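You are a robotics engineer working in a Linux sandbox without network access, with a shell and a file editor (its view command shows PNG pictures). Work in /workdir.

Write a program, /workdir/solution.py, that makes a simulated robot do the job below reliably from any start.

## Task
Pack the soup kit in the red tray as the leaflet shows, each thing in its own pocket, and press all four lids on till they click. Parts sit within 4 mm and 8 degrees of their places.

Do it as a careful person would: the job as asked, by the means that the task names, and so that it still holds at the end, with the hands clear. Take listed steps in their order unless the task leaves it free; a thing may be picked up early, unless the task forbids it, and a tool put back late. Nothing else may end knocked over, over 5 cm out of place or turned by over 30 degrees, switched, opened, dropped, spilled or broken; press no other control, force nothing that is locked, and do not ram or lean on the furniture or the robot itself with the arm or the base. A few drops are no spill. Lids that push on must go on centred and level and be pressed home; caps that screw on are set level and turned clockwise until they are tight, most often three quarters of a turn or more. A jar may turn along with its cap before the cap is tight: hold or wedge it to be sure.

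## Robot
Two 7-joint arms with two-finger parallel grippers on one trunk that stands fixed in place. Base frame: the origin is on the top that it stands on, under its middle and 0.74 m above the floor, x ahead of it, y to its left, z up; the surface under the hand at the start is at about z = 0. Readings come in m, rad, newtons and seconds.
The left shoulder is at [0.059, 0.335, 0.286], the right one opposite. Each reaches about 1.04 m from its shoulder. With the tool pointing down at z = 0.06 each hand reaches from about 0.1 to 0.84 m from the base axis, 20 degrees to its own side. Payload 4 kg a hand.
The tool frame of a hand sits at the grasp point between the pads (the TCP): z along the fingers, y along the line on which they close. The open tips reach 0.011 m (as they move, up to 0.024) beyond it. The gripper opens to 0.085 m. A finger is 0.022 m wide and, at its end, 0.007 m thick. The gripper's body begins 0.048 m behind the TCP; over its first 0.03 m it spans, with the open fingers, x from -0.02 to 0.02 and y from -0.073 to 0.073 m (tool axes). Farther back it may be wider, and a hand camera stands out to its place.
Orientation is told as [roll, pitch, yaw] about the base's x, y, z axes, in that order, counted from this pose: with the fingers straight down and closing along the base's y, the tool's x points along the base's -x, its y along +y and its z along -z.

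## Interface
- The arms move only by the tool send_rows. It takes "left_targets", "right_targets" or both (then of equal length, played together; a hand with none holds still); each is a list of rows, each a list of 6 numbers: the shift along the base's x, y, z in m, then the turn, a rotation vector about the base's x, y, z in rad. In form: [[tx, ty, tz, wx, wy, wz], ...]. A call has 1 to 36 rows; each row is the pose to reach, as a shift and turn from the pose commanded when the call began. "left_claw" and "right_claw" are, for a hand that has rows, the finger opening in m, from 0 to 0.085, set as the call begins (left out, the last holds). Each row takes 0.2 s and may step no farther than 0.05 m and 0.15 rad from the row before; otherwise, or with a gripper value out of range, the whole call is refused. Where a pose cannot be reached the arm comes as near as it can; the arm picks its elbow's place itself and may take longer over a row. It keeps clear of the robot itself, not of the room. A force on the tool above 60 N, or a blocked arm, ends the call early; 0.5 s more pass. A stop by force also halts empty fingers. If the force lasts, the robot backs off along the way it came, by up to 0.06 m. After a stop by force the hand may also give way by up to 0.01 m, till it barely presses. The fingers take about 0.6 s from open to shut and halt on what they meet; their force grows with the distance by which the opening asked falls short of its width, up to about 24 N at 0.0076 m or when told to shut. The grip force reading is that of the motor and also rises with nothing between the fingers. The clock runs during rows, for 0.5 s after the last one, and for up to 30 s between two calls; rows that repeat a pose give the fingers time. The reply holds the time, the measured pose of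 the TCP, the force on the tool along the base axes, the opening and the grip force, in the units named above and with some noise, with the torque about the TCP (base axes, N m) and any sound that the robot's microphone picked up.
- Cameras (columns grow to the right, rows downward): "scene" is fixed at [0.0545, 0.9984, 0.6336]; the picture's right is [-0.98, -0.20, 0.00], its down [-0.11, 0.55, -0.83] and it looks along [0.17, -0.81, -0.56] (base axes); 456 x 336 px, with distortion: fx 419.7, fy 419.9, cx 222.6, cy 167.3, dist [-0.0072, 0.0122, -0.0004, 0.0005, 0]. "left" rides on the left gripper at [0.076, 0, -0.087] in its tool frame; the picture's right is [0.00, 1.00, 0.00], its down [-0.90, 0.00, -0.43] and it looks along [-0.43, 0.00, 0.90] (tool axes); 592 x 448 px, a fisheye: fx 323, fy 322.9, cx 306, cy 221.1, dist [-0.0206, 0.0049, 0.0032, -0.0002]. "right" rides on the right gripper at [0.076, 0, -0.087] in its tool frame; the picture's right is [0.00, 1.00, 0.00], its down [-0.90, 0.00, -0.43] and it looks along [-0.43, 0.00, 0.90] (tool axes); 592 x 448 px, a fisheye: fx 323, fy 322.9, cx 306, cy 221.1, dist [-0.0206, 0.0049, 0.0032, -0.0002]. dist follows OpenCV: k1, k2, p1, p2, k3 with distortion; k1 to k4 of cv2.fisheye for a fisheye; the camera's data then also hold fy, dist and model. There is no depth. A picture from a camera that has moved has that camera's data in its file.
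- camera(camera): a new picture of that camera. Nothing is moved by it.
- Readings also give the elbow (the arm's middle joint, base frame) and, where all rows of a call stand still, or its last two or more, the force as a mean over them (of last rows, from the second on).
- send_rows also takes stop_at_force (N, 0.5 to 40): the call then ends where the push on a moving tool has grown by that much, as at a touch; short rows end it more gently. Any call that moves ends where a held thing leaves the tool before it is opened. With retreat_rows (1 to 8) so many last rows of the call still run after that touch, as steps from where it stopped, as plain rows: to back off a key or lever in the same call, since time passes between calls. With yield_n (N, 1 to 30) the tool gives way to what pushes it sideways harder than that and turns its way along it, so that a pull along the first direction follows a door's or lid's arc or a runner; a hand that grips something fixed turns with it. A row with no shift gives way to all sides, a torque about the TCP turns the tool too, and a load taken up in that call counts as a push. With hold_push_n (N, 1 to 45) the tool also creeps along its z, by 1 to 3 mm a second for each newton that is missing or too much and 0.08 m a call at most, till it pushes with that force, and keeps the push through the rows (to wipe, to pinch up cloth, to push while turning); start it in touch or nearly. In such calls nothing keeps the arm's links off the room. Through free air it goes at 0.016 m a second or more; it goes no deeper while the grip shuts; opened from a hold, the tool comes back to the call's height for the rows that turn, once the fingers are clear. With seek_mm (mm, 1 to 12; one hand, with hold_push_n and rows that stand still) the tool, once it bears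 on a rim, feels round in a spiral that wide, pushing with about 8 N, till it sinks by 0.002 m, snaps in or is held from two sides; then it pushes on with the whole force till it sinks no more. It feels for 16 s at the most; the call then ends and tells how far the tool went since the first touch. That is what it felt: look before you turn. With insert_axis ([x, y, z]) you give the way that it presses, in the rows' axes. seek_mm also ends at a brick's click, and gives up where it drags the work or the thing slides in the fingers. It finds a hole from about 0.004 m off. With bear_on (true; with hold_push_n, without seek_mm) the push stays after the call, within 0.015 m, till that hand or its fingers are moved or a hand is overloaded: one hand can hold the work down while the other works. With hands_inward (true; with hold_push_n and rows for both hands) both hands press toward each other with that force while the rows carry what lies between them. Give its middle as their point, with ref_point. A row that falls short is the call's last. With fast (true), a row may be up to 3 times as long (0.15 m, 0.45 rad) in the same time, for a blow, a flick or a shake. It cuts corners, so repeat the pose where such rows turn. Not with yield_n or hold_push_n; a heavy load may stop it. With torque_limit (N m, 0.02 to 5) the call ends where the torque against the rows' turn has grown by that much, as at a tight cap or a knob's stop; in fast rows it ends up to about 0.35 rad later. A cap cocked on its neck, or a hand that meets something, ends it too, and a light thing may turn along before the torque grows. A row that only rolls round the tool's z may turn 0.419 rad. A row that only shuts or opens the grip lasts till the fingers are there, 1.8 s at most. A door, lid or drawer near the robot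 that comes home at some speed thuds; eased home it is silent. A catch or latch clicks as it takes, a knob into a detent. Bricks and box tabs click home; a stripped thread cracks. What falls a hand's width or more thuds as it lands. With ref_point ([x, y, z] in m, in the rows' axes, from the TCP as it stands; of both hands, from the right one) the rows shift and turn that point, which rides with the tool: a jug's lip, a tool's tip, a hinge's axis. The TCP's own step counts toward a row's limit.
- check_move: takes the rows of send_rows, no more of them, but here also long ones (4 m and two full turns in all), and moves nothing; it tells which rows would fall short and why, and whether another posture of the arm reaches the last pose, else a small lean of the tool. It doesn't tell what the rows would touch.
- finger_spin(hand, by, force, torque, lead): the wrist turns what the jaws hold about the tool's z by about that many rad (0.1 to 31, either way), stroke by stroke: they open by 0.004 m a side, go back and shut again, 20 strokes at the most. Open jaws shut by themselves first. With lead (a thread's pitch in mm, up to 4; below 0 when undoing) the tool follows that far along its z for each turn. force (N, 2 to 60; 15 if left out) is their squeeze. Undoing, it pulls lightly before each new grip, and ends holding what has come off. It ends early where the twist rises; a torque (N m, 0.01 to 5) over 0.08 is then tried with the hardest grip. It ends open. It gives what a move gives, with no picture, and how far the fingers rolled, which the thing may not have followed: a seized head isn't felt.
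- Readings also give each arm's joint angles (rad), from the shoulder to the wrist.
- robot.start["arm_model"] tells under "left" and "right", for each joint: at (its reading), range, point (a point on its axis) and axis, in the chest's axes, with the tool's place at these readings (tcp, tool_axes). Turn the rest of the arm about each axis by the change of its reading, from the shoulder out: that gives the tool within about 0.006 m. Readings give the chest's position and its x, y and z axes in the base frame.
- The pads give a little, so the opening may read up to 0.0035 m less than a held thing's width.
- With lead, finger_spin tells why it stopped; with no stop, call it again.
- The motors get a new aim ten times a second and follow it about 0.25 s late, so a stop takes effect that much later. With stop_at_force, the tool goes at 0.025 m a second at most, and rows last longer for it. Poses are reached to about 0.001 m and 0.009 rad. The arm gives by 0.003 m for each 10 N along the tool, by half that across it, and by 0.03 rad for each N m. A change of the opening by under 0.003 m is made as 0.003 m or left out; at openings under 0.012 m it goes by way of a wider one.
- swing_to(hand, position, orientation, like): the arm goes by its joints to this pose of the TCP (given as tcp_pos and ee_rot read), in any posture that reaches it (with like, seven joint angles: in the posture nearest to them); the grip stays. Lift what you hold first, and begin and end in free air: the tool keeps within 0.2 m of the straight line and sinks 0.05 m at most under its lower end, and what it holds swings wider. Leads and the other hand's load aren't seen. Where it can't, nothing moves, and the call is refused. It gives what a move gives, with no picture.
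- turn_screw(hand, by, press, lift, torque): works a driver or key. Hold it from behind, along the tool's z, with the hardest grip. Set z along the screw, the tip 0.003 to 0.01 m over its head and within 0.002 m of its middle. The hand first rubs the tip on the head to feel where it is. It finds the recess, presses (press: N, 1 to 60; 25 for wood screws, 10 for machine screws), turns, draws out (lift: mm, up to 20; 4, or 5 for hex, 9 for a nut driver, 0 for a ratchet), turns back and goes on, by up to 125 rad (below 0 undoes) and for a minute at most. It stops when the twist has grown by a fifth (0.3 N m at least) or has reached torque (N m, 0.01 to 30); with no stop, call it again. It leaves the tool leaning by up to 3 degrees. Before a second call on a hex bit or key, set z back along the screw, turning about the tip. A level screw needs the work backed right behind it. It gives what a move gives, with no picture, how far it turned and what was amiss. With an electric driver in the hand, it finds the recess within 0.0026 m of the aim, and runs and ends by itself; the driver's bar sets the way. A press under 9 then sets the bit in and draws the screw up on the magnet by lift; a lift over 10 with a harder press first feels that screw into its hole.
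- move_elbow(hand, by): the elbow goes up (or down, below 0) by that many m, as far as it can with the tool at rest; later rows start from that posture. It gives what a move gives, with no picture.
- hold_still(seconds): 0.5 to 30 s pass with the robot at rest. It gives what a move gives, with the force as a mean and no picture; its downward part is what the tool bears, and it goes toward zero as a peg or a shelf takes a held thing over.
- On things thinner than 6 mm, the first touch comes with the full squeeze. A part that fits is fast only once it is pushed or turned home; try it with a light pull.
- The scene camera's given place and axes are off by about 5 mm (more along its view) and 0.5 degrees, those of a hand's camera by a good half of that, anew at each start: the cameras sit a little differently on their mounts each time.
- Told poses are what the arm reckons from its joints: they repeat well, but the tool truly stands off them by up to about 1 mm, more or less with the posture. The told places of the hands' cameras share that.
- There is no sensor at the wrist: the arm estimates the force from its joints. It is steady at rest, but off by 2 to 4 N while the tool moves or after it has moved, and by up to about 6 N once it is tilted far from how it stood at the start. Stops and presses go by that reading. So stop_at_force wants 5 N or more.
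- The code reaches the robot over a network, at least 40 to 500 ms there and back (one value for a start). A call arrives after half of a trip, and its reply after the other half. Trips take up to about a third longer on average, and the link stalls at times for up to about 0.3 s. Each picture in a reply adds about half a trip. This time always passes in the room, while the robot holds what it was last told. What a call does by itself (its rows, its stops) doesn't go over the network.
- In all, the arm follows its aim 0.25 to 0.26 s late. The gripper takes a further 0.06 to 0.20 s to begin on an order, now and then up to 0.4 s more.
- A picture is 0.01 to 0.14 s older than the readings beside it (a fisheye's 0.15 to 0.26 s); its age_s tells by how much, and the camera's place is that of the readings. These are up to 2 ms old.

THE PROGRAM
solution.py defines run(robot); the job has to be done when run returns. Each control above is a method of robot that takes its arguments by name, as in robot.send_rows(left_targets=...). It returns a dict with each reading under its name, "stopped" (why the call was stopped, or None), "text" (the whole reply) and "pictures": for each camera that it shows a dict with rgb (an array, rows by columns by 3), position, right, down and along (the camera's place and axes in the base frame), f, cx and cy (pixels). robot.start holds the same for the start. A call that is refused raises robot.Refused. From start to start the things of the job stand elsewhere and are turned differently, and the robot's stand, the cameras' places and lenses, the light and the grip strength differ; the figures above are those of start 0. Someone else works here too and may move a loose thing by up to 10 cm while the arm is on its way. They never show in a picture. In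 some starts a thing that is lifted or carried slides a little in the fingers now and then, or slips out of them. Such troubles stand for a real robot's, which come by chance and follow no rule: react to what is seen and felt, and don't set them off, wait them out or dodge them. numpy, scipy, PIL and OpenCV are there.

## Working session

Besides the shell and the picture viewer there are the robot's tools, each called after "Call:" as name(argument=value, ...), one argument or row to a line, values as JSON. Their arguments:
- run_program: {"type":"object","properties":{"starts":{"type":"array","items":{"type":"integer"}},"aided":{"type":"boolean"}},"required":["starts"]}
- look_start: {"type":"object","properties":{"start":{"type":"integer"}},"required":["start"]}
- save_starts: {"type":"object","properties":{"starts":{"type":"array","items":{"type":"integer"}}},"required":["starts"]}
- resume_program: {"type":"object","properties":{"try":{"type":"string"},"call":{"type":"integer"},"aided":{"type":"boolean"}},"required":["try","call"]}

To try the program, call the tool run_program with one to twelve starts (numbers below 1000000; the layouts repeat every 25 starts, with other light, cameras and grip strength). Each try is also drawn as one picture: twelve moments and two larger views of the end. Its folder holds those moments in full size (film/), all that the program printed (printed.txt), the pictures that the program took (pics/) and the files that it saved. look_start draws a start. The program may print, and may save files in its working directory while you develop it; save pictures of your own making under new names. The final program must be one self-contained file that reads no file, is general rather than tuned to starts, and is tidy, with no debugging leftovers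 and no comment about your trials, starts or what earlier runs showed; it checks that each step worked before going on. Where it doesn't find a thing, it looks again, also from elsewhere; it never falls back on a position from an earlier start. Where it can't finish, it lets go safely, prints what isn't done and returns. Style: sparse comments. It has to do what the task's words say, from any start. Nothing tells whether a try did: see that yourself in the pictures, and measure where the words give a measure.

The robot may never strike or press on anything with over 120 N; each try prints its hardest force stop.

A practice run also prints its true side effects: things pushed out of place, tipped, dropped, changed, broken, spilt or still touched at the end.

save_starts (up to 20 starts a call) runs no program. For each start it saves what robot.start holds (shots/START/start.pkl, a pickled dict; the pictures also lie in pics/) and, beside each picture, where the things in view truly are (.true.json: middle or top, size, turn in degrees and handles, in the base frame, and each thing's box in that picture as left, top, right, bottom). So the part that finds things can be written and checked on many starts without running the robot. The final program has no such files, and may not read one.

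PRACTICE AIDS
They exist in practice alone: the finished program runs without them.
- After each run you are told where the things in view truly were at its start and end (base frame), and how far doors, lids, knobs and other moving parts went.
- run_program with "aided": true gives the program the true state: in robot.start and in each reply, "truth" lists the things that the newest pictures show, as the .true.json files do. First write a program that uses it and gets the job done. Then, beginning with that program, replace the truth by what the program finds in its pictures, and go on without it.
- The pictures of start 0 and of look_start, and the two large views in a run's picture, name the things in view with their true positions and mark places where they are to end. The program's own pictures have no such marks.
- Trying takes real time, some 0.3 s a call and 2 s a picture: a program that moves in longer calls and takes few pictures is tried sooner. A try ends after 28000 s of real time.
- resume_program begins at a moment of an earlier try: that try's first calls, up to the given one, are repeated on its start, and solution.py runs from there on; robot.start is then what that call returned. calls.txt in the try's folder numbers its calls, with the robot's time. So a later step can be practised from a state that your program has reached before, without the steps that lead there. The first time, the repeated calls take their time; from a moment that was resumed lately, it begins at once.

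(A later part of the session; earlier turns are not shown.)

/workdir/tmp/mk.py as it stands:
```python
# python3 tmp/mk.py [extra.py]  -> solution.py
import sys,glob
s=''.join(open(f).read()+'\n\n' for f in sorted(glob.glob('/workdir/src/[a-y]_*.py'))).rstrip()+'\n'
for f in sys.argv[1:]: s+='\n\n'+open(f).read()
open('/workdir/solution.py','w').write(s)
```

View /workdir/runs/069_start344/film.png

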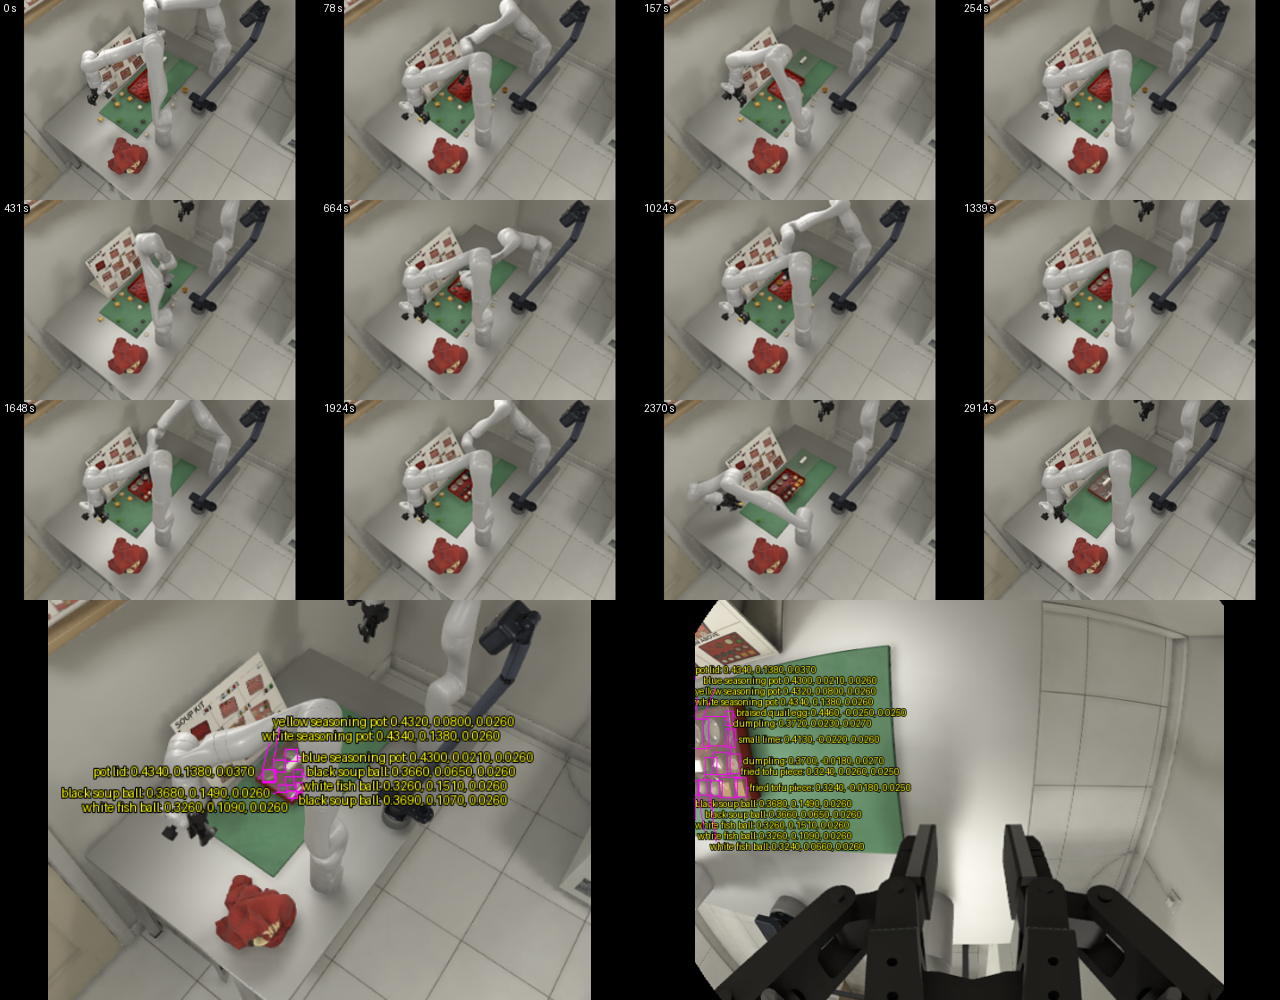

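```bash
cd /workdir && python3 tmp/mk.py && wc -l solution.py && python3 -c "import solution; print(solution.run)" && grep -n -i -E "debug|truth|open\(|pickle|json|start [0-9]|trial|run [0-9]|TODO|dbg" solution.py | head -20
```

```text
1608 solution.py
<function run at 0x7f2d3d089940>
```

```bash
cd /workdir && sed -n 1,420p solution.py
```

```text
"""Packs the soup kit into the red tray in the leaflet's order and presses the four lids on."""
from dataclasses import dataclass, replace
from functools import lru_cache
from itertools import product

import cv2
import numpy as np
from scipy.ndimage import binary_fill_holes, distance_transform_edt, map_coordinates, maximum_filter
from scipy.optimize import least_squares
from scipy.spatial.transform import Rotation

PI = np.pi
UP = np.array([0.0, 0.0, 1.0])
DOWN_TOOL = np.diag([-1.0, 1.0, -1.0])


def turn(vector):
    return Rotation.from_rotvec(vector).as_matrix()


def yawed(angle):
    return turn(np.multiply.outer(angle, UP))


def pitched(angle):
    return turn(np.multiply.outer(angle, [0.0, 1.0, 0.0]))


def tool_axes(yaw, pitch=0.0):
    return yawed(yaw) @ pitched(pitch) @ DOWN_TOOL


def dot(a, b):
    return np.einsum("...i,...i", a, b)


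def length(v):
    return np.sqrt(dot(v, v))


def unit(v):
    return v / (length(v)[..., None] + 1e-12)


def wrap(angle, period=2 * PI):
    return (angle + period / 2) % period - period / 2


def heading(axes):
    return np.arctan2(axes[..., 1, 0], axes[..., 0, 0])


def depth_in(points, middle, yaw, half):
    """How far points lie inside a level rectangle."""
    x, y, c, s = points[..., 0] - middle[0], points[..., 1] - middle[1], np.cos(yaw), np.sin(yaw)
    return np.minimum(half[0] - abs(c * x + s * y), half[1] - abs(c * y - s * x))


def ring(count):
    a = np.arange(count) * 2 * PI / count
    return np.c_[np.cos(a), np.sin(a), np.zeros(count)]


# ---------------------------------------------------------------- the gripper

CAMERA_AT = np.array([0.076, 0.0, -0.087])


def tip_reach(opening):
    return min(0.024, np.sqrt(0.05715 ** 2 - (opening / 2 - 0.0049) ** 2) - 0.032)


def box_points(lo, hi, step):
    axes = [np.linspace(a, b, int(np.ceil((b - a) / step)) + 1) for a, b in zip(lo, hi)]
    p = np.stack(np.meshgrid(*axes), -1).reshape(-1, 3)
    return p[(np.isclose(p, lo) | np.isclose(p, hi)).any(1)]


@lru_cache(None)
def finger_parts(opening_mm):
    """Surface points of the fingers' parts, in the tool frame."""
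    half, tip = opening_mm / 2000, tip_reach(opening_mm / 1000)

    def link(a, b):
        ends = np.linspace([0, *a], [0, *b], 7)
        return (ends[:, None] + box_points([-0.019, -0.006, -0.006], [0.019, 0.006, 0.006], 0.013)).reshape(-1, 3)

    parts = [box_points([-0.011, half, tip - 0.038], [0.011, half + 0.0075, tip], 0.0045),
             box_points([-0.0075, half + 0.0075, tip - 0.042], [0.0075, half + 0.014, tip - 0.006], 0.004),
             link((half + 0.007, tip - 0.046), (0.013, -0.078)),
             link((half + 0.026, tip - 0.052), (0.060 + half * 0.15, tip - 0.099))]
    return parts + [p * [1, -1, 1] for p in parts]


@lru_cache(None)
def fingers(*openings):
    return np.vstack([part for opening in openings for part in finger_parts(round(opening * 1000))])


PALM = box_points([-0.02, -0.04, -0.095], [0.02, 0.04, -0.048], 0.014)
BODY = np.vstack([PALM,
                  box_points([-0.057, -0.026, -0.116], [-0.03, 0.026, -0.074], 0.014),
                  box_points([0.06, -0.022, -0.115], [0.1, 0.022, -0.078], 0.014),
                  box_points([0.04, -0.046, -0.162], [0.09, 0.046, -0.138], 0.024),
                  *[ring(16) * 0.042 - UP * z for z in np.arange(0.095, 0.36, 0.035)]])


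# ---------------------------------------------------------------- pictures


MAT_COLOUR = np.array([85.0, 120.0, 96.0])
SLOPE_UNIT = 1 / 8192
OPPONENTS = np.array([[1 / 3, 1, 0.5], [1 / 3, -1, 0.5], [1 / 3, 0, -1]], np.float32)


def sample(image, uv):
    flat = uv.reshape(-1, 2).astype(np.float32)
    rows = np.resize(flat, (-(-len(flat) // 1024), 1024, 2))
    out = cv2.remap(image, rows, None, cv2.INTER_LINEAR).reshape(-1, *image.shape[2:])
    return out[:len(flat)].reshape(uv.shape[:-1] + image.shape[2:]).astype(np.float32)


def tones(rgb):
    """Brightness, red against green and yellow against blue, on a log scale."""
    return np.log(rgb + 25) @ OPPONENTS


class View:
    """A hand camera's picture, white-balanced on the mat, with the fingers masked out."""

    def __init__(self, picture, hand, tray):
        self.hand, self.tray = hand, tray
        self.told_pos = np.array(picture["position"], float)
        self.told_axes = Rotation.from_matrix([picture[k] for k in ("right", "down", "along")]).as_matrix()
        self.focal = np.array([picture["f"], picture["fy"]])
        self.centre = np.array([picture["cx"], picture["cy"]])
        self.dist = np.r_[np.array(picture["dist"])[3::-1], 1.0]
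        self.mount(hand.mount)

        rgb = cv2.GaussianBlur(picture["rgb"].astype(np.float32), (0, 0), 0.8)
        r, g, b = np.moveaxis(rgb, 2, 0)
        mat = rgb[(g > 1.3 * r) & (g > 1.12 * b) & (b > 0.85 * r) & (g > 45)]
        if len(mat) > 15000:
            hand.gain = MAT_COLOUR / np.median(mat, 0)
        rgb *= hand.gain
        self.rgb = cv2.convertScaleAbs(rgb)
        soft = cv2.GaussianBlur(rgb, (0, 0), 0.6) @ OPPONENTS * np.float32([1, 2.5, 2.5])
        light = cv2.GaussianBlur(soft[..., 0], (0, 0), 8)[..., None] + 25
        self.slope = [np.int16(cv2.Sobel(soft, cv2.CV_32F, *d, scale=1 / 8) / light / SLOPE_UNIT) for d in ((1, 0), (0, 1))]

        hidden = np.zeros(rgb.shape[:2], np.uint8)
        for part in finger_parts(round(hand.opening * 1000)) + [PALM]:
            uv = self.project(hand.pos + part @ hand.axes.T)
            cv2.fillConvexPoly(hidden, cv2.convexHull(uv.astype(np.int32)), 1)
        v, u = np.indices(hidden.shape)
        hidden[np.hypot(u - self.centre[0], v - self.centre[1]) > 325] = 1
        hidden[[0, -1]] = hidden[:, [0, -1]] = 1
        self.free = 1 - cv2.dilate(hidden, np.ones((7, 7)))

    def mount(self, error):
        self.pos = self.told_pos + error[:3] @ self.told_axes
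        self.axes = turn(error[3:6]) @ self.told_axes

    def project(self, points):
        q = (points - self.pos) @ self.axes.T
        r = np.sqrt(q[..., 0] ** 2 + q[..., 1] ** 2) + 1e-9
        angle = np.arctan2(r, q[..., 2])
        return q[..., :2] * (angle * np.polyval(self.dist, angle ** 2) / r)[..., None] * self.focal + self.centre

    def across(self, points, tangents):
        """Pixels of edge points, and the edges' normals in the picture."""
        uv = self.project(points)
        t = unit(self.project(points + 0.0005 * tangents) - uv)
        return uv, np.stack([-t[..., 1], t[..., 0]], -1)

    def sees(self, points, uv):
        """Which points are in the picture and hidden neither by the fingers nor by the tray's walls."""
        free = sample(self.free, uv) > 0
        if self.tray is None:
            return free
        ray = self.pos - points
        at_rim = points + ray * np.maximum((RIM - points[..., 2:]) / ray[..., 2:], 0)
        inside = depth_in(np.array([points, at_rim]), self.tray[:2], self.tray[2], TRAY_HALF) > 0
        return free & (inside[0] == inside[1])

    def colours(self, points):
        uv = self.project(points)
        return sample(self.rgb, uv), self.sees(points, uv)


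def steepness(view, points):
    ray = view.pos - points
    return (ray[..., 2] ** 2 / dot(ray, ray)) ** 5 / ray[..., 2] ** 2


class Grid:
    """A level raster over the work area."""

    def __init__(self, lo, hi, step):
        self.lo, self.step = np.array(lo, float), step
        self.xy = np.stack(np.meshgrid(*[np.arange(a, b, step) for a, b in zip(lo, hi)], indexing="ij"), -1)

    def at(self, z):
        return np.dstack([self.xy, np.broadcast_to(z, self.xy.shape[:2])])

    def mosaic(self, views, z):
        """Mean colours at height z, steep near views counting most, and where any view reaches."""
        points = self.at(z)
        total, weight = np.zeros(points.shape), np.zeros(points.shape[:2])
        for view in views:
            rgb, free = view.colours(points)
            w = free * steepness(view, points)
            total += rgb * w[..., None]
            weight += w
        return (total / (weight[..., None] + 1e-9)).astype(np.float32), weight > 0.1

    def patches(self, mask):
        count, labels = cv2.connectedComponents(mask.astype(np.uint8))
        return [self.xy[labels == k] for k in range(1, count)]


AREA = Grid((0.02, -0.54), (0.72, 0.8), 0.002)


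def rectangle(xy):
    """Middle, heading of the short side, and (short, long) size of the smallest rectangle round points."""
    middle, size, degrees = cv2.minAreaRect((xy * 1000).astype(np.float32))
    yaw = np.radians(degrees) + (PI / 2 if size[0] > size[1] else 0)
    return np.array(middle) / 1000, wrap(yaw, PI), np.sort(size) / 1000


def disc(size):
    return cv2.getStructuringElement(cv2.MORPH_ELLIPSE, (size, size))


def opened(mask, size):
    return cv2.morphologyEx(mask.astype(np.uint8), cv2.MORPH_OPEN, disc(size))


def closed(mask, size):
    return cv2.morphologyEx(mask.astype(np.uint8), cv2.MORPH_CLOSE, disc(size))


# ---------------------------------------------------------------- the tray

MAT_TOP = 0.010
FLOOR, POCKET_TOP, RIM = MAT_TOP + 0.003, MAT_TOP + 0.011, MAT_TOP + 0.041
TRAY_HALF = np.array([0.085, 0.110])
WALL = 0.002


def placed(local, pose):
    return local @ yawed(pose[2]).T + [pose[0], pose[1], 0.0]


def tray_outline(view, pose, span):
    """Finds the rim's outer edge near where pose puts it: (tray points, pixels, normals, share found)."""
    eye = (view.pos - [pose[0], pose[1], 0]) @ yawed(pose[2])
    local, tangents = [], []
    for out in ring(4).round():
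        along = np.cross(UP, out)
        reach, extent = abs(out[:2]) @ TRAY_HALF, abs(along[:2]) @ TRAY_HALF - 0.008
        if eye @ out < reach - 0.02:  # a wall seen edge-on is too thin to measure
            local.append(out * reach + UP * RIM + np.linspace(-extent, extent, 50)[:, None] * along)
            tangents.append(np.tile(along, (50, 1)))
    local, tangents = np.vstack(local), np.vstack(tangents) @ yawed(pose[2]).T
    uv, normal = view.across(placed(local, pose), tangents)
    steps = np.arange(-span, span + 0.1, 0.25)
    line = uv[:, None] + steps[:, None] * normal[:, None]
    rgb = sample(view.rgb, line)
    profile = rgb @ [1, -1.6, 0]
    fall = profile[:, :-4] - profile[:, 4:]
    peak = fall.argmax(1)
    w = np.clip(fall - fall.max(1, keepdims=True) / 2, 0, None) * (abs(np.arange(fall.shape[1]) - peak[:, None]) < 12)
    offset = w @ steps[2:-2] / (w.sum(1) + 1e-9)
    free = sample(view.free, line).all(1)
    found = free & (rgb[:, 0, 0] > rgb[:, 0, 1] + 6) & (profile[:, -1] < np.minimum(profile[:, 0] - 35, -30))
    return local[found], (uv + offset[:, None] * normal)[found], normal[found], found.sum() / max(free.sum(), 40)


def fit_tray(views, pose, calibrate=False):
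    """Refines the tray's pose, and with calibrate the mount of the views' camera. None if it isn't there."""
    hand = views[0].hand
    start = np.r_[pose, hand.mount]
    x, free = start.copy(), len(start) if calibrate else 3

    def misses(head):
        full = np.r_[head, x[free:]]
        out = [(full - start)[:3] * 60, full[3:9] * 100, full[9:] * 10]
        for view, (local, uv, normal, _) in zip(views, outlines):
            if calibrate:
                view.mount(full[3:])
            out.append(((view.project(placed(local, full[:3])) - uv) * normal).sum(1) + full[9])
        return np.concatenate(out)

    for span in (22, 12, 6, 5):
        outlines = [tray_outline(view, x[:3], span) for view in views]
        x[:free] = least_squares(misses, x[:free], loss="soft_l1", f_scale=0.3, x_scale=0.001).x
    if max(o[3] for o in outlines) < 0.5 or np.median(abs(misses(x[:free])[10:])) > 1.2:
        return None
    hand.mount = x[3:]
    return x[:3]


def find_tray(views):
    rgb, seen = AREA.mosaic(views, RIM - 0.015)
    best, pose = 0.82, None
    for xy in AREA.patches(opened(binary_fill_holes(closed(seen & (rgb[..., 0] > 1.9 * rgb[..., 1]), 5)), 9)):
        middle, yaw, size = rectangle(xy)
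        filled = len(xy) * AREA.step ** 2 / size.prod()
        if (abs(size - 2 * TRAY_HALF) < 0.035).all() and filled > best:
            best, pose = filled, np.r_[middle, yaw]
    return pose


# ---------------------------------------------------------------- the arms

SHOULDER = np.array([0.06, 0.33, 0.2858])
UPPER_ARM, FOREARM, WRIST = 0.4208, 0.3143, 0.3095
JOINT_LOW = np.array([-3.05, -2.19, -3.05, 0.26, -3.05, -2.04, -3.05])
JOINT_HIGH = np.array([3.05, 2.19, 3.05, 2.49, 3.05, 2.04, 3.05])


class Trouble(Exception):
    """A step did not go as planned."""


class Hand:
    def __init__(self, robot, name):
        self.robot, self.name, self.side = robot, name, 1 if name == "left" else -1
        self.shoulder = SHOULDER * [1, self.side, 1]
        self.mount, self.gain = np.zeros(7), np.ones(3)
        self.clicked = False
        self.read(robot.start)

    def read(self, reply):
        keys = "tcp_pos", "ee_rot", "force", "joint angles", "opening", "finger_force"
        self.pos, rpy, self.force, self.joints, self.opening, self.pinch = (np.array(reply[f"{self.name}_{key}"]) for key in keys)
        self.axes = Rotation.from_euler("xyz", rpy).as_matrix() @ DOWN_TOOL
        self.clicked |= "snap" in reply["text"]
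        return reply

    def posture(self, pos, axes):
        """Joint angles with the elbow up."""
        wrist = pos - WRIST * axes[:, 2] - self.shoulder
        azimuth = np.arctan2(wrist[1], wrist[0])
        bend = np.arccos(np.clip((wrist @ wrist - UPPER_ARM ** 2 - FOREARM ** 2) / (2 * UPPER_ARM * FOREARM), -1, 1))
        lean = (np.arctan2(np.hypot(*wrist[:2]), wrist[2])
                - np.arctan2(FOREARM * np.sin(bend), UPPER_ARM + FOREARM * np.cos(bend)))
        a, b, c = Rotation.from_matrix((yawed(azimuth) @ pitched(lean + bend)).T @ axes @ yawed(PI)).as_euler("ZYZ")
        if abs(a) > PI / 2:
            a, b, c = wrap(a + PI), -b, wrap(c + PI)
        return np.array([-self.side * azimuth, lean, 0, bend, self.side * a, b, self.side * c])

    def slack(self, pos, axes):
        """How far the joints stay from their limits, the wrist from lying straight and the arm from the other one."""
        joints = self.posture(pos, axes)
        reach, other = (pos - WRIST * axes[:, 2] - self.shoulder)[:2], self.shoulder[:2] * [0, -2]
        apart = length(other - reach * np.clip(other @ reach / (reach @ reach), 0, 1))
        return min(np.min(joints - JOINT_LOW), np.min(JOINT_HIGH - joints), joints[5] - 0.2, 4 * (apart - 0.105))

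    def way(self, start, end, step, turn_step=0.11):
        """Poses from start to end, turning the way round that the wrist's range allows."""
        ends = []
        for pos, axes in (start, end):
            side = np.cross(-UP, axes[:, 2])
            lean = unit(side) * np.arctan2(length(side), -axes[2, 2])
            joints = self.posture(pos, axes)
            rough = -self.side * (joints[0] + joints[6]) - PI
            ends.append(np.r_[pos, lean, rough + wrap(heading(turn(-lean) @ axes @ DOWN_TOOL) - rough)])
        d = ends[1] - ends[0]
        x = np.linspace(*ends, int(2 + max(length(d[:3]) / step, (length(d[3:6]) + abs(d[6])) / turn_step)))[1:]
        return x[:, :3], turn(x[:, 3:6]) @ yawed(x[:, 6]) @ DOWN_TOOL

    def send(self, rows, claw=None, **options):
        """Plays rows and tells whether a touch ended them."""
        options[f"{self.name}_targets"] = rows.tolist()
        if claw is not None:
            options[f"{self.name}_claw"] = float(claw)
        stopped = self.read(self.robot.send_rows(**options))["stopped"]
        if stopped and rows.any() and "as much as was asked" not in stopped:
            raise Trouble(stopped)
        return bool(stopped)

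    def move(self, pos, axes=None, step=0.025, **options):
        """Goes to a pose and tells whether it got through without a touch."""
        end = pos, self.axes if axes is None else axes
        for _ in range(8):
            places, turns = self.way((self.pos, self.axes), end, step)
            rows = np.c_[places[:24] - self.pos, Rotation.from_matrix(turns[:24] @ self.axes.T).as_rotvec()]
            touched = self.send(np.vstack([rows, rows[-1]]), **options)
            if touched or len(places) <= 24:
                break
        return not touched

    def glide(self, pos, axes):
        """Goes straight there by the shortest turn, whichever way the tool points."""
        whole = np.r_[pos - self.pos, Rotation.from_matrix(axes @ self.axes.T).as_rotvec()]
        self.send(np.linspace(0, whole, 24))

    def settle(self, pos, axes, tolerance=0.0005):
        for _ in range(6):
            if length((self.pos - pos) * [1, 1, 0.4]) < tolerance and abs(heading(self.axes @ axes.T)) < 0.005:
                break
            self.move(pos, axes, step=0.005)

    def lower(self, pos, axes, step=0.002):
        """Feels its way to pos and tells whether it got there. A stop only counts when it repeats."""
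        for attempt in range(6):
            before = self.pos
            if self.move(pos, axes, step, stop_at_force=6) or attempt and length(self.pos - before) < 0.001:
                break
        return self.pos[2] - pos[2] < 0.0015

    def pause(self):
        self.send(np.zeros((1, 6)))

    def grip(self, opening):
        self.send(np.zeros((5, 6)), claw=opening)
```

Call:
run_program(
  starts=[351,353,357,358,362,363],
)

```text
start 351: the program ran to its end; ended at 2858 s after 1528 calls; force stops 0; side effects: none; picture: runs/070_start351/film.png
truly, at the start (base frame, m): black soup ball middle [0.223, 0.283, 0.023], turned -129.0 degrees; black soup ball middle [0.147, 0.288, 0.013], turned -58.0 degrees; black soup ball middle [0.156, 0.461, 0.013], turned 84.0 degrees; white fish ball middle [0.311, 0.335, 0.023], turned -89.0 degrees; white fish ball middle [0.312, 0.408, 0.023], turned -78.0 degrees; white fish ball middle [0.31, 0.479, 0.023], turned -83.0 degrees; fried tofu piece middle [0.391, 0.331, 0.022], turned -115.0 degrees; fried tofu piece middle [0.455, 0.472, 0.022], turned -27.0 degrees; dumpling middle [0.48, 0.366, 0.024], turned -164.0 degrees; dumpling middle [0.458, 0.422, 0.024], turned 5.0 degrees; small lime middle [0.328, 0.566, 0.013], turned 56.0 degrees; braised quail egg middle [0.55, 0.454, 0.011], turned 51.0 degrees; white seasoning pot middle [0.24, 0.209, 0.023], turned -136.0 degrees; yellow seasoning pot middle [0.161, 0.104, 0.013], turned 84.0 degrees; blue seasoning pot middle [0.15, 0.383, 0.013], turned -151.0 degrees; pot lid middle [0.252, -0.064, 0.015], turned 73.0 degrees
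truly, at the end (base frame, m): black soup ball middle [0.363, 0.256, 0.026], turned -51.0 degrees; black soup ball middle [0.363, 0.213, 0.026], turned -57.0 degrees; black soup ball middle [0.363, 0.171, 0.026], turned 100.0 degrees; white fish ball middle [0.321, 0.254, 0.026], turned -133.0 degrees; white fish ball middle [0.322, 0.213, 0.026], turned -152.0 degrees; white fish ball middle [0.321, 0.17, 0.026], turned -54.0 degrees; fried tofu piece middle [0.324, 0.087, 0.025], turned -90.0 degrees; fried tofu piece middle [0.323, 0.13, 0.025], turned 0.0 degrees; dumpling middle [0.369, 0.087, 0.027], turned 135.0 degrees; dumpling middle [0.37, 0.129, 0.027], turned -27.0 degrees; small lime middle [0.412, 0.085, 0.026], turned 164.0 degrees; braised quail egg middle [0.447, 0.085, 0.025], turned 1.0 degrees; white seasoning pot middle [0.43, 0.245, 0.026], turned 179.0 degrees; yellow seasoning pot middle [0.429, 0.188, 0.026], turned 71.0 degrees; blue seasoning pot middle [0.429, 0.128, 0.026], turned -165.0 degrees; pot lid middle [0.43, 0.245, 0.037], turned 27.0 degrees
The kit is packed and all four lids have clicked.

start 353: the program ran to its end; ended at 2548 s after 1481 calls; force stops 0; side effects: none; picture: runs/070_start353/film.png
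truly, at the start (base frame, m): black soup ball middle [0.205, 0.211, 0.023], turned -104.0 degrees; black soup ball middle [0.142, 0.425, 0.013], turned 98.0 degrees; black soup ball middle [0.229, 0.482, 0.023], turned -78.0 degrees; white fish ball middle [0.311, 0.335, 0.023], turned -89.0 degrees; white fish ball middle [0.312, 0.408, 0.023], turned -78.0 degrees; white fish ball middle [0.147, 0.494, 0.013], turned -128.0 degrees; fried tofu piece middle [0.453, 0.38, 0.022], turned -21.0 degrees; fried tofu piece middle [0.39, 0.505, 0.022], turned 31.0 degrees; dumpling middle [0.495, 0.32, 0.024], turned -2.0 degrees; dumpling middle [0.443, 0.553, 0.014], turned -179.0 degrees; small lime middle [0.316, 0.556, 0.013], turned -11.0 degrees; braised quail egg middle [0.471, 0.458, 0.022], turned 139.0 degrees; white seasoning pot middle [0.147, 0.225, 0.013], turned 152.0 degrees; yellow seasoning pot middle [0.194, -0.07, 0.023], turned -138.0 degrees; blue seasoning pot middle [0.141, 0.293, 0.013], turned -98.0 degrees; pot lid middle [0.2, 0.002, 0.015], turned 19.0 degrees
truly, at the end (base frame, m): black soup ball middle [0.365, 0.257, 0.026], turned -164.0 degrees; black soup ball middle [0.366, 0.174, 0.026], turned 84.0 degrees; black soup ball middle [0.365, 0.214, 0.026], turned -35.0 degrees; white fish ball middle [0.322, 0.257, 0.026], turned -133.0 degrees; white fish ball middle [0.324, 0.215, 0.024], turned -25.0 degrees; white fish ball middle [0.323, 0.172, 0.026], turned -100.0 degrees; fried tofu piece middle [0.327, 0.088, 0.025], turned 1.0 degrees; fried tofu piece middle [0.327, 0.13, 0.025], turned 0.0 degrees; dumpling middle [0.372, 0.089, 0.027], turned -136.0 degrees; dumpling middle [0.372, 0.131, 0.027], turned -60.0 degrees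; small lime middle [0.414, 0.086, 0.026], turned -135.0 degrees; braised quail egg middle [0.449, 0.088, 0.025], turned 96.0 degrees; white seasoning pot middle [0.431, 0.247, 0.026], turned -163.0 degrees; yellow seasoning pot middle [0.432, 0.189, 0.026], turned -137.0 degrees; blue seasoning pot middle [0.432, 0.13, 0.026], turned -101.0 degrees; pot lid middle [0.431, 0.247, 0.037], turned 65.0 degrees
Trouble: stopped in row 14 (left hand): the held thing left the tool; the commanded pose is now the measured one
The kit is packed and all four lids have clicked.

start 357: the program ran to its end; ended at 2485 s after 1256 calls; force stops 0; side effects: none; picture: runs/070_start357/film.png
truly, at the start (base frame, m): black soup ball middle [0.278, 0.422, 0.023], turned 177.0 degrees; black soup ball middle [0.155, 0.411, 0.013], turned 171.0 degrees; black soup ball middle [0.229, 0.482, 0.023], turned -78.0 degrees; white fish ball middle [0.311, 0.335, 0.023], turned -89.0 degrees; white fish ball middle [0.157, 0.336, 0.013], turned 140.0 degrees; white fish ball middle [0.145, 0.509, 0.013], turned -124.0 degrees; fried tofu piece middle [0.391, 0.331, 0.022], turned -115.0 degrees; fried tofu piece middle [0.391, 0.404, 0.022], turned -99.0 degrees; dumpling middle [0.485, 0.346, 0.024], turned -136.0 degrees; dumpling middle [0.469, 0.406, 0.024], turned -80.0 degrees; small lime middle [0.368, 0.457, 0.023], turned 163.0 degrees; braised quail egg middle [0.474, 0.583, 0.012], turned -22.0 degrees; white seasoning pot middle [0.156, 0.25, 0.013], turned 72.0 degrees; yellow seasoning pot middle [0.139, 0.152, 0.013], turned 43.0 degrees; blue seasoning pot middle [0.229, 0.172, 0.023], turned 43.0 degrees; pot lid middle [0.134, 0.014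, 0.005], turned -100.0 degrees
truly, at the end (base frame, m): black soup ball middle [0.365, 0.256, 0.026], turned -141.0 degrees; black soup ball middle [0.364, 0.215, 0.026], turned 153.0 degrees; black soup ball middle [0.364, 0.171, 0.026], turned -35.0 degrees; white fish ball middle [0.323, 0.256, 0.026], turned -133.0 degrees; white fish ball middle [0.322, 0.215, 0.026], turned 113.0 degrees; white fish ball middle [0.323, 0.173, 0.026], turned -76.0 degrees; fried tofu piece middle [0.326, 0.088, 0.025], turned -179.0 degrees; fried tofu piece middle [0.325, 0.129, 0.025], turned -90.0 degrees; dumpling middle [0.372, 0.088, 0.027], turned -61.0 degrees; dumpling middle [0.371, 0.129, 0.027], turned -110.0 degrees; small lime middle [0.414, 0.085, 0.026], turned 178.0 degrees; braised quail egg middle [0.448, 0.086, 0.025], turned -108.0 degrees; white seasoning pot middle [0.432, 0.246, 0.026], turned 30.0 degrees; yellow seasoning pot middle [0.431, 0.187, 0.026], turned 14.0 degrees; blue seasoning pot middle [0.432, 0.13, 0.026], turned 58.0 degrees; pot lid middle [0.432, 0.246, 0.037], turned -100.0 degrees
The kit is packed and all four lids have clicked.

start 358: the program ran to its end; ended at 3606 s after 1773 calls; force stops 0; side effects: none; picture: runs/070_start358/film.png
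truly, at the start (base frame, m): black soup ball middle [0.272, 0.235, 0.023], turned -153.0 degrees; black soup ball middle [0.229, 0.307, 0.023], turned -93.0 degrees; black soup ball middle [0.229, 0.382, 0.023], turned -78.0 degrees; white fish ball middle [0.138, 0.358, 0.013], turned 172.0 degrees; white fish ball middle [0.131, 0.259, 0.013], turned 133.0 degrees; white fish ball middle [0.31, 0.379, 0.023], turned -83.0 degrees; fried tofu piece middle [0.391, 0.231, 0.022], turned -115.0 degrees; fried tofu piece middle [0.412, 0.331, 0.022], turned -49.0 degrees; dumpling middle [0.472, 0.23, 0.024], turned -91.0 degrees; dumpling middle [0.537, 0.304, 0.015], turned 87.0 degrees; small lime middle [0.35, 0.299, 0.023], turned -62.0 degrees; braised quail egg middle [0.461, 0.353, 0.022], turned 76.0 degrees; white seasoning pot middle [0.221, 0.101, 0.023], turned -127.0 degrees; yellow seasoning pot middle [0.202, -0.009, 0.023], turned -33.0 degrees; blue seasoning pot middle [0.147, 0.166, 0.013], turned 68.0 degrees; pot lid middle [0.184, -0.1, 0.012], turned 139.0 degrees
truly, at the end (base frame, m): black soup ball middle [0.365, 0.157, 0.026], turned 145.0 degrees; black soup ball middle [0.366, 0.117, 0.026], turned 179.0 degrees; black soup ball middle [0.365, 0.072, 0.026], turned -64.0 degrees; white fish ball middle [0.324, 0.073, 0.026], turned 171.0 degrees; white fish ball middle [0.325, 0.158, 0.026], turned 117.0 degrees; white fish ball middle [0.324, 0.115, 0.026], turned -143.0 degrees; fried tofu piece middle [0.327, -0.012, 0.025], turned -180.0 degrees; fried tofu piece middle [0.326, 0.031, 0.025], turned -90.0 degrees; dumpling middle [0.371, -0.01, 0.027], turned -75.0 degrees; dumpling middle [0.371, 0.031, 0.027], turned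 -60.0 degrees; small lime middle [0.414, -0.013, 0.026], turned -45.0 degrees; braised quail egg middle [0.448, -0.012, 0.025], turned 45.0 degrees; white seasoning pot middle [0.43, 0.147, 0.026], turned -157.0 degrees; yellow seasoning pot middle [0.432, 0.089, 0.026], turned -31.0 degrees; blue seasoning pot middle [0.432, 0.032, 0.026], turned 82.0 degrees; pot lid middle [0.43, 0.147, 0.037], turned 176.0 degrees
Trouble: the pot lid is not where it was in the fingers
Trouble: the pot lid was missed
Trouble: the dumpling is not where it was
Trouble: the dumpling is not where it was
Trouble: stopped in row 3 (left hand): the held thing left the tool; the commanded pose is now the measured one
The kit is packed and all four lids have clicked.

start 362: the program ran to its end; ended at 1890 s after 1170 calls; force stops 0; side effects: none; picture: runs/070_start362/film.png
truly, at the start (base frame, m): black soup ball middle [0.26, 0.339, 0.023], turned -116.0 degrees; black soup ball middle [0.229, 0.407, 0.023], turned -93.0 degrees; black soup ball middle [0.229, 0.482, 0.023], turned -78.0 degrees; white fish ball middle [0.156, 0.423, 0.013], turned 174.0 degrees; white fish ball middle [0.312, 0.408, 0.023], turned -78.0 degrees; white fish ball middle [0.31, 0.479, 0.023], turned -83.0 degrees; fried tofu piece middle [0.391, 0.331, 0.022], turned -115.0 degrees; fried tofu piece middle [0.391, 0.404, 0.022], turned -99.0 degrees; dumpling middle [0.472, 0.33, 0.024], turned -91.0 degrees; dumpling middle [0.449, 0.391, 0.024], turned 10.0 degrees; small lime middle [0.329, 0.535, 0.013], turned 30.0 degrees; braised quail egg middle [0.493, 0.459, 0.022], turned 40.0 degrees; white seasoning pot middle [0.147, 0.293, 0.013], turned -170.0 degrees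; yellow seasoning pot middle [0.159, 0.114, 0.013], turned -108.0 degrees; blue seasoning pot middle [0.148, 0.183, 0.013], turned 24.0 degrees; pot lid middle [0.194, 0.029, 0.015], turned 128.0 degrees
truly, at the end (base frame, m): black soup ball middle [0.362, 0.256, 0.026], turned -44.0 degrees; black soup ball middle [0.361, 0.214, 0.026], turned -65.0 degrees; black soup ball middle [0.363, 0.174, 0.026], turned -46.0 degrees; white fish ball middle [0.321, 0.172, 0.026], turned 143.0 degrees; white fish ball middle [0.323, 0.257, 0.026], turned -109.0 degrees; white fish ball middle [0.321, 0.215, 0.026], turned -53.0 degrees; fried tofu piece middle [0.323, 0.089, 0.025], turned -90.0 degrees; fried tofu piece middle [0.322, 0.13, 0.025], turned -91.0 degrees; dumpling middle [0.368, 0.089, 0.027], turned -75.0 degrees; dumpling middle [0.368, 0.131, 0.027], turned -20.0 degrees; small lime middle [0.411, 0.087, 0.026], turned 45.0 degrees; braised quail egg middle [0.444, 0.087, 0.025], turned 14.0 degrees; white seasoning pot middle [0.429, 0.247, 0.026], turned -177.0 degrees; yellow seasoning pot middle [0.428, 0.189, 0.026], turned -136.0 degrees; blue seasoning pot middle [0.429, 0.131, 0.026], turned 40.0 degrees; pot lid middle [0.429, 0.247, 0.037], turned 174.0 degrees
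Trouble: the white ball has moved
The kit is packed and all four lids have clicked.

start 363: the program ran to its end; ended at 2069 s after 1185 calls; force stops 0; side effects: none; picture: runs/070_start363/film.png
truly, at the start (base frame, m): black soup ball middle [0.245, 0.31, 0.023], turned -60.0 degrees; black soup ball middle [0.147, 0.357, 0.013], turned 117.0 degrees; black soup ball middle [0.141, 0.192, 0.013], turned 133.0 degrees; white fish ball middle [0.311, 0.234, 0.023], turned -89.0 degrees; white fish ball middle [0.312, 0.307, 0.023], turned -78.0 degrees; white fish ball middle [0.31, 0.379, 0.023], turned -83.0 degrees; fried tofu piece middle [0.417, 0.263, 0.022], turned 47.0 degrees; fried tofu piece middle [0.524, 0.415, 0.018], turned 151.0 degrees; dumpling middle [0.473, 0.23, 0.024], turned -91.0 degrees; dumpling middle [0.469, 0.305, 0.024], turned -80.0 degrees; small lime middle [0.351, 0.436, 0.013], turned -59.0 degrees; braised quail egg middle [0.415, 0.333, 0.022], turned -178.0 degrees; white seasoning pot middle [0.152, 0.259, 0.013], turned -168.0 degrees; yellow seasoning pot middle [0.148, -0.171, 0.013], turned 5.0 degrees; blue seasoning pot middle [0.243, 0.212, 0.023], turned -35.0 degrees; pot lid middle [0.213, -0.121, 0.015], turned 110.0 degrees
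truly, at the end (base frame, m): black soup ball middle [0.366, 0.112, 0.026], turned -31.0 degrees; black soup ball middle [0.366, 0.07, 0.026], turned 160.0 degrees; black soup ball middle [0.367, 0.155, 0.026], turned 57.0 degrees; white fish ball middle [0.324, 0.155, 0.026], turned -133.0 degrees; white fish ball middle [0.324, 0.113, 0.026], turned -77.0 degrees; white fish ball middle [0.325, 0.071, 0.026], turned -145.0 degrees; fried tofu piece middle [0.326, -0.013, 0.025], turned 0.0 degrees; fried tofu piece middle [0.328, 0.028, 0.025], turned 90.0 degrees; dumpling middle [0.372, -0.013, 0.027], turned -113.0 degrees; dumpling middle [0.372, 0.028, 0.027], turned -110.0 degrees; small lime middle [0.415, -0.017, 0.026], turned -89.0 degrees; braised quail egg middle [0.45, -0.016, 0.025], turned 154.0 degrees; white seasoning pot middle [0.433, 0.143, 0.026], turned -180.0 degrees; yellow seasoning pot middle [0.433, 0.087, 0.026], turned -69.0 degrees; blue seasoning pot middle [0.432, 0.028, 0.026], turned -8.0 degrees; pot lid middle [0.433, 0.143, 0.037], turned 169.0 degrees
Trouble: the dumpling has moved
The kit is packed and all four lids have clicked.
```

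```bash
cd /workdir && ls runs/070_start358 runs/070_start358/film && for s in 351 353 357 358 362 363; do echo $s; grep -c -i snap runs/070_start$s/calls.txt; done; head -5 runs/070_start358/calls.txt; cat runs/070_start358/printed.txt | tail -20
```

```text
runs/070_start358:
calls.txt
film
film.png
pics
printed.txt
solution.py

runs/070_start358/film:
00_0s.png
01_75s.png
02_152s.png
03_333s.png
04_531s.png
05_820s.png
06_1216s.png
07_1499s.png
08_1845s.png
09_2407s.png
10_2963s.png
11_3606s.png
351
0
353
0
357
0
358
0
362
0
363
0
1 1.7 s send_rows
2 3.4 s send_rows
3 8.4 s swing_to
4 9.3 s send_rows
5 9.6 s camera
Trouble: the pot lid is not where it was in the fingers
Trouble: the pot lid was missed
Trouble: the dumpling is not where it was
Trouble: the dumpling is not where it was
Trouble: stopped in row 3 (left hand): the held thing left the tool; the commanded pose is now the measured one
The kit is packed and all four lids have clicked.
```

View /workdir/runs/070_start358/film.png

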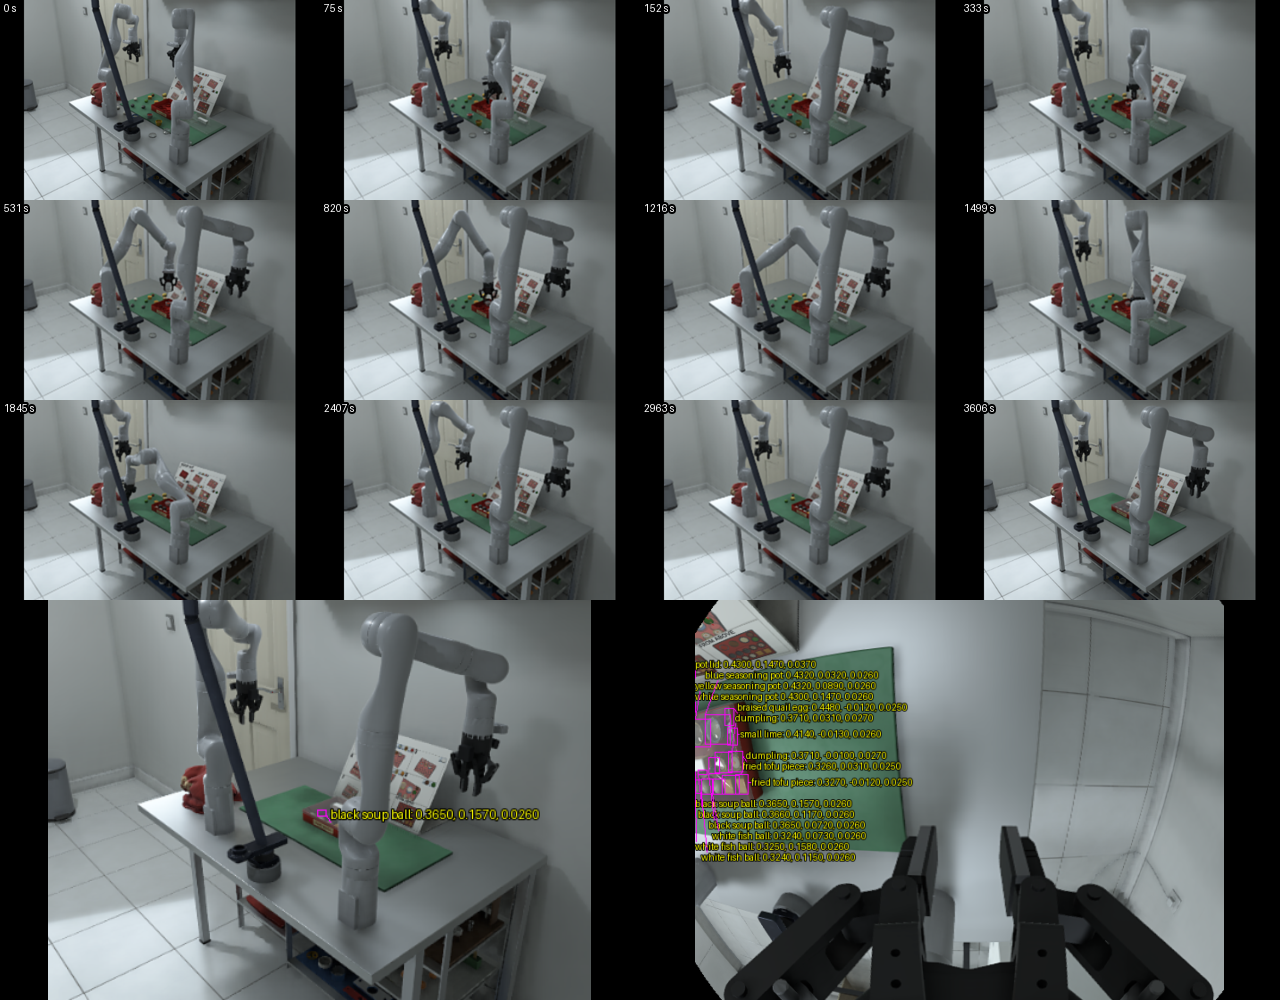

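```bash
cd /workdir && cat tmp/off.py | head -50; for s in 351 353 357 358 362 363; do ls runs/070_start$s/pics/*.png | tail -2; done
```

```text
# offsets of the packed things from a tray pose fitted to the truth: python3 tmp/off.py run [all]
import sys,json,numpy as np
from scipy.optimize import least_squares
P={'white seasoning pot':[(48,74)],'yellow seasoning pot':[(48,16)],'blue seasoning pot':[(48,-42)],'white fish ball':[(-60,84),(-60,42),(-60,0)],
'black soup ball':[(-18,84),(-18,42),(-18,0)],'fried tofu piece':[(-58,-84),(-58,-42)],'dumpling':[(-12,-84),(-12,-42)],'small lime':[(31,-86)],'braised quail egg':[(65,-86)]}
def offsets(T):
    T=[(n,np.array(c[:2])*1000) for n,c in T if n in P]
    def res(x):
        R=np.array([[np.cos(x[2]),-np.sin(x[2])],[np.sin(x[2]),np.cos(x[2])]])
        out=[]
        for n,c in T:
            d=(c-x[:2])@R-np.array(P[n]); out.append(d[np.hypot(*d.T).argmin()])
        return np.array(out)
    w=np.array([0 if 'egg' in n else 1 for n,c in T])[:,None]
    x0=np.r_[[c for n,c in T if n=='yellow seasoning pot'][0]-(48,16),0]
    x=least_squares(lambda x:(res(x)*w).ravel(),x0,loss='soft_l1').x
    return x,[(n,d) for (n,c),d in zip(T,res(x))]
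if __name__=='__main__':
  for run in sys.argv[1:]:
    last=None
    L=[json.loads(l) for l in open(f'/workdir/runs/{run}/views.jsonl')]
    for v in L:
        T=[(o['name'],o['centre']) for o in v['truth'] or []]
        if sum(n in P for n,c in T)<15: continue
        x,o=offsets(T)
        if max(np.hypot(*d) for n,d in o)>8: continue
        e=[d for n,d in o if 'egg' in n][0]; t=[(q['tilt'],q['yaw']) for q in v['truth'] if 'egg' in q['name']][0]
        s='%s tray %.1f %.1f %.2f egg %s %.1f tilt %s worst other %s'%(run,x[0],x[1],np.degrees(x[2]),e.round(1),np.hypot(*e),t,max((round(np.hypot(*d),1),n) for n,d in o if 'egg' not in n))
        if s!=last: print(v['n'],s)
        last=s
runs/070_start351/pics/995_left.png
runs/070_start351/pics/998_left.png
runs/070_start353/pics/976_left.png
runs/070_start353/pics/999_left.png
runs/070_start357/pics/987_left.png
runs/070_start357/pics/996_left.png
runs/070_start358/pics/986_right.png
runs/070_start358/pics/996_right.png
runs/070_start362/pics/995_left.png
runs/070_start362/pics/998_left.png
runs/070_start363/pics/995_right.png
runs/070_start363/pics/998_right.png
```

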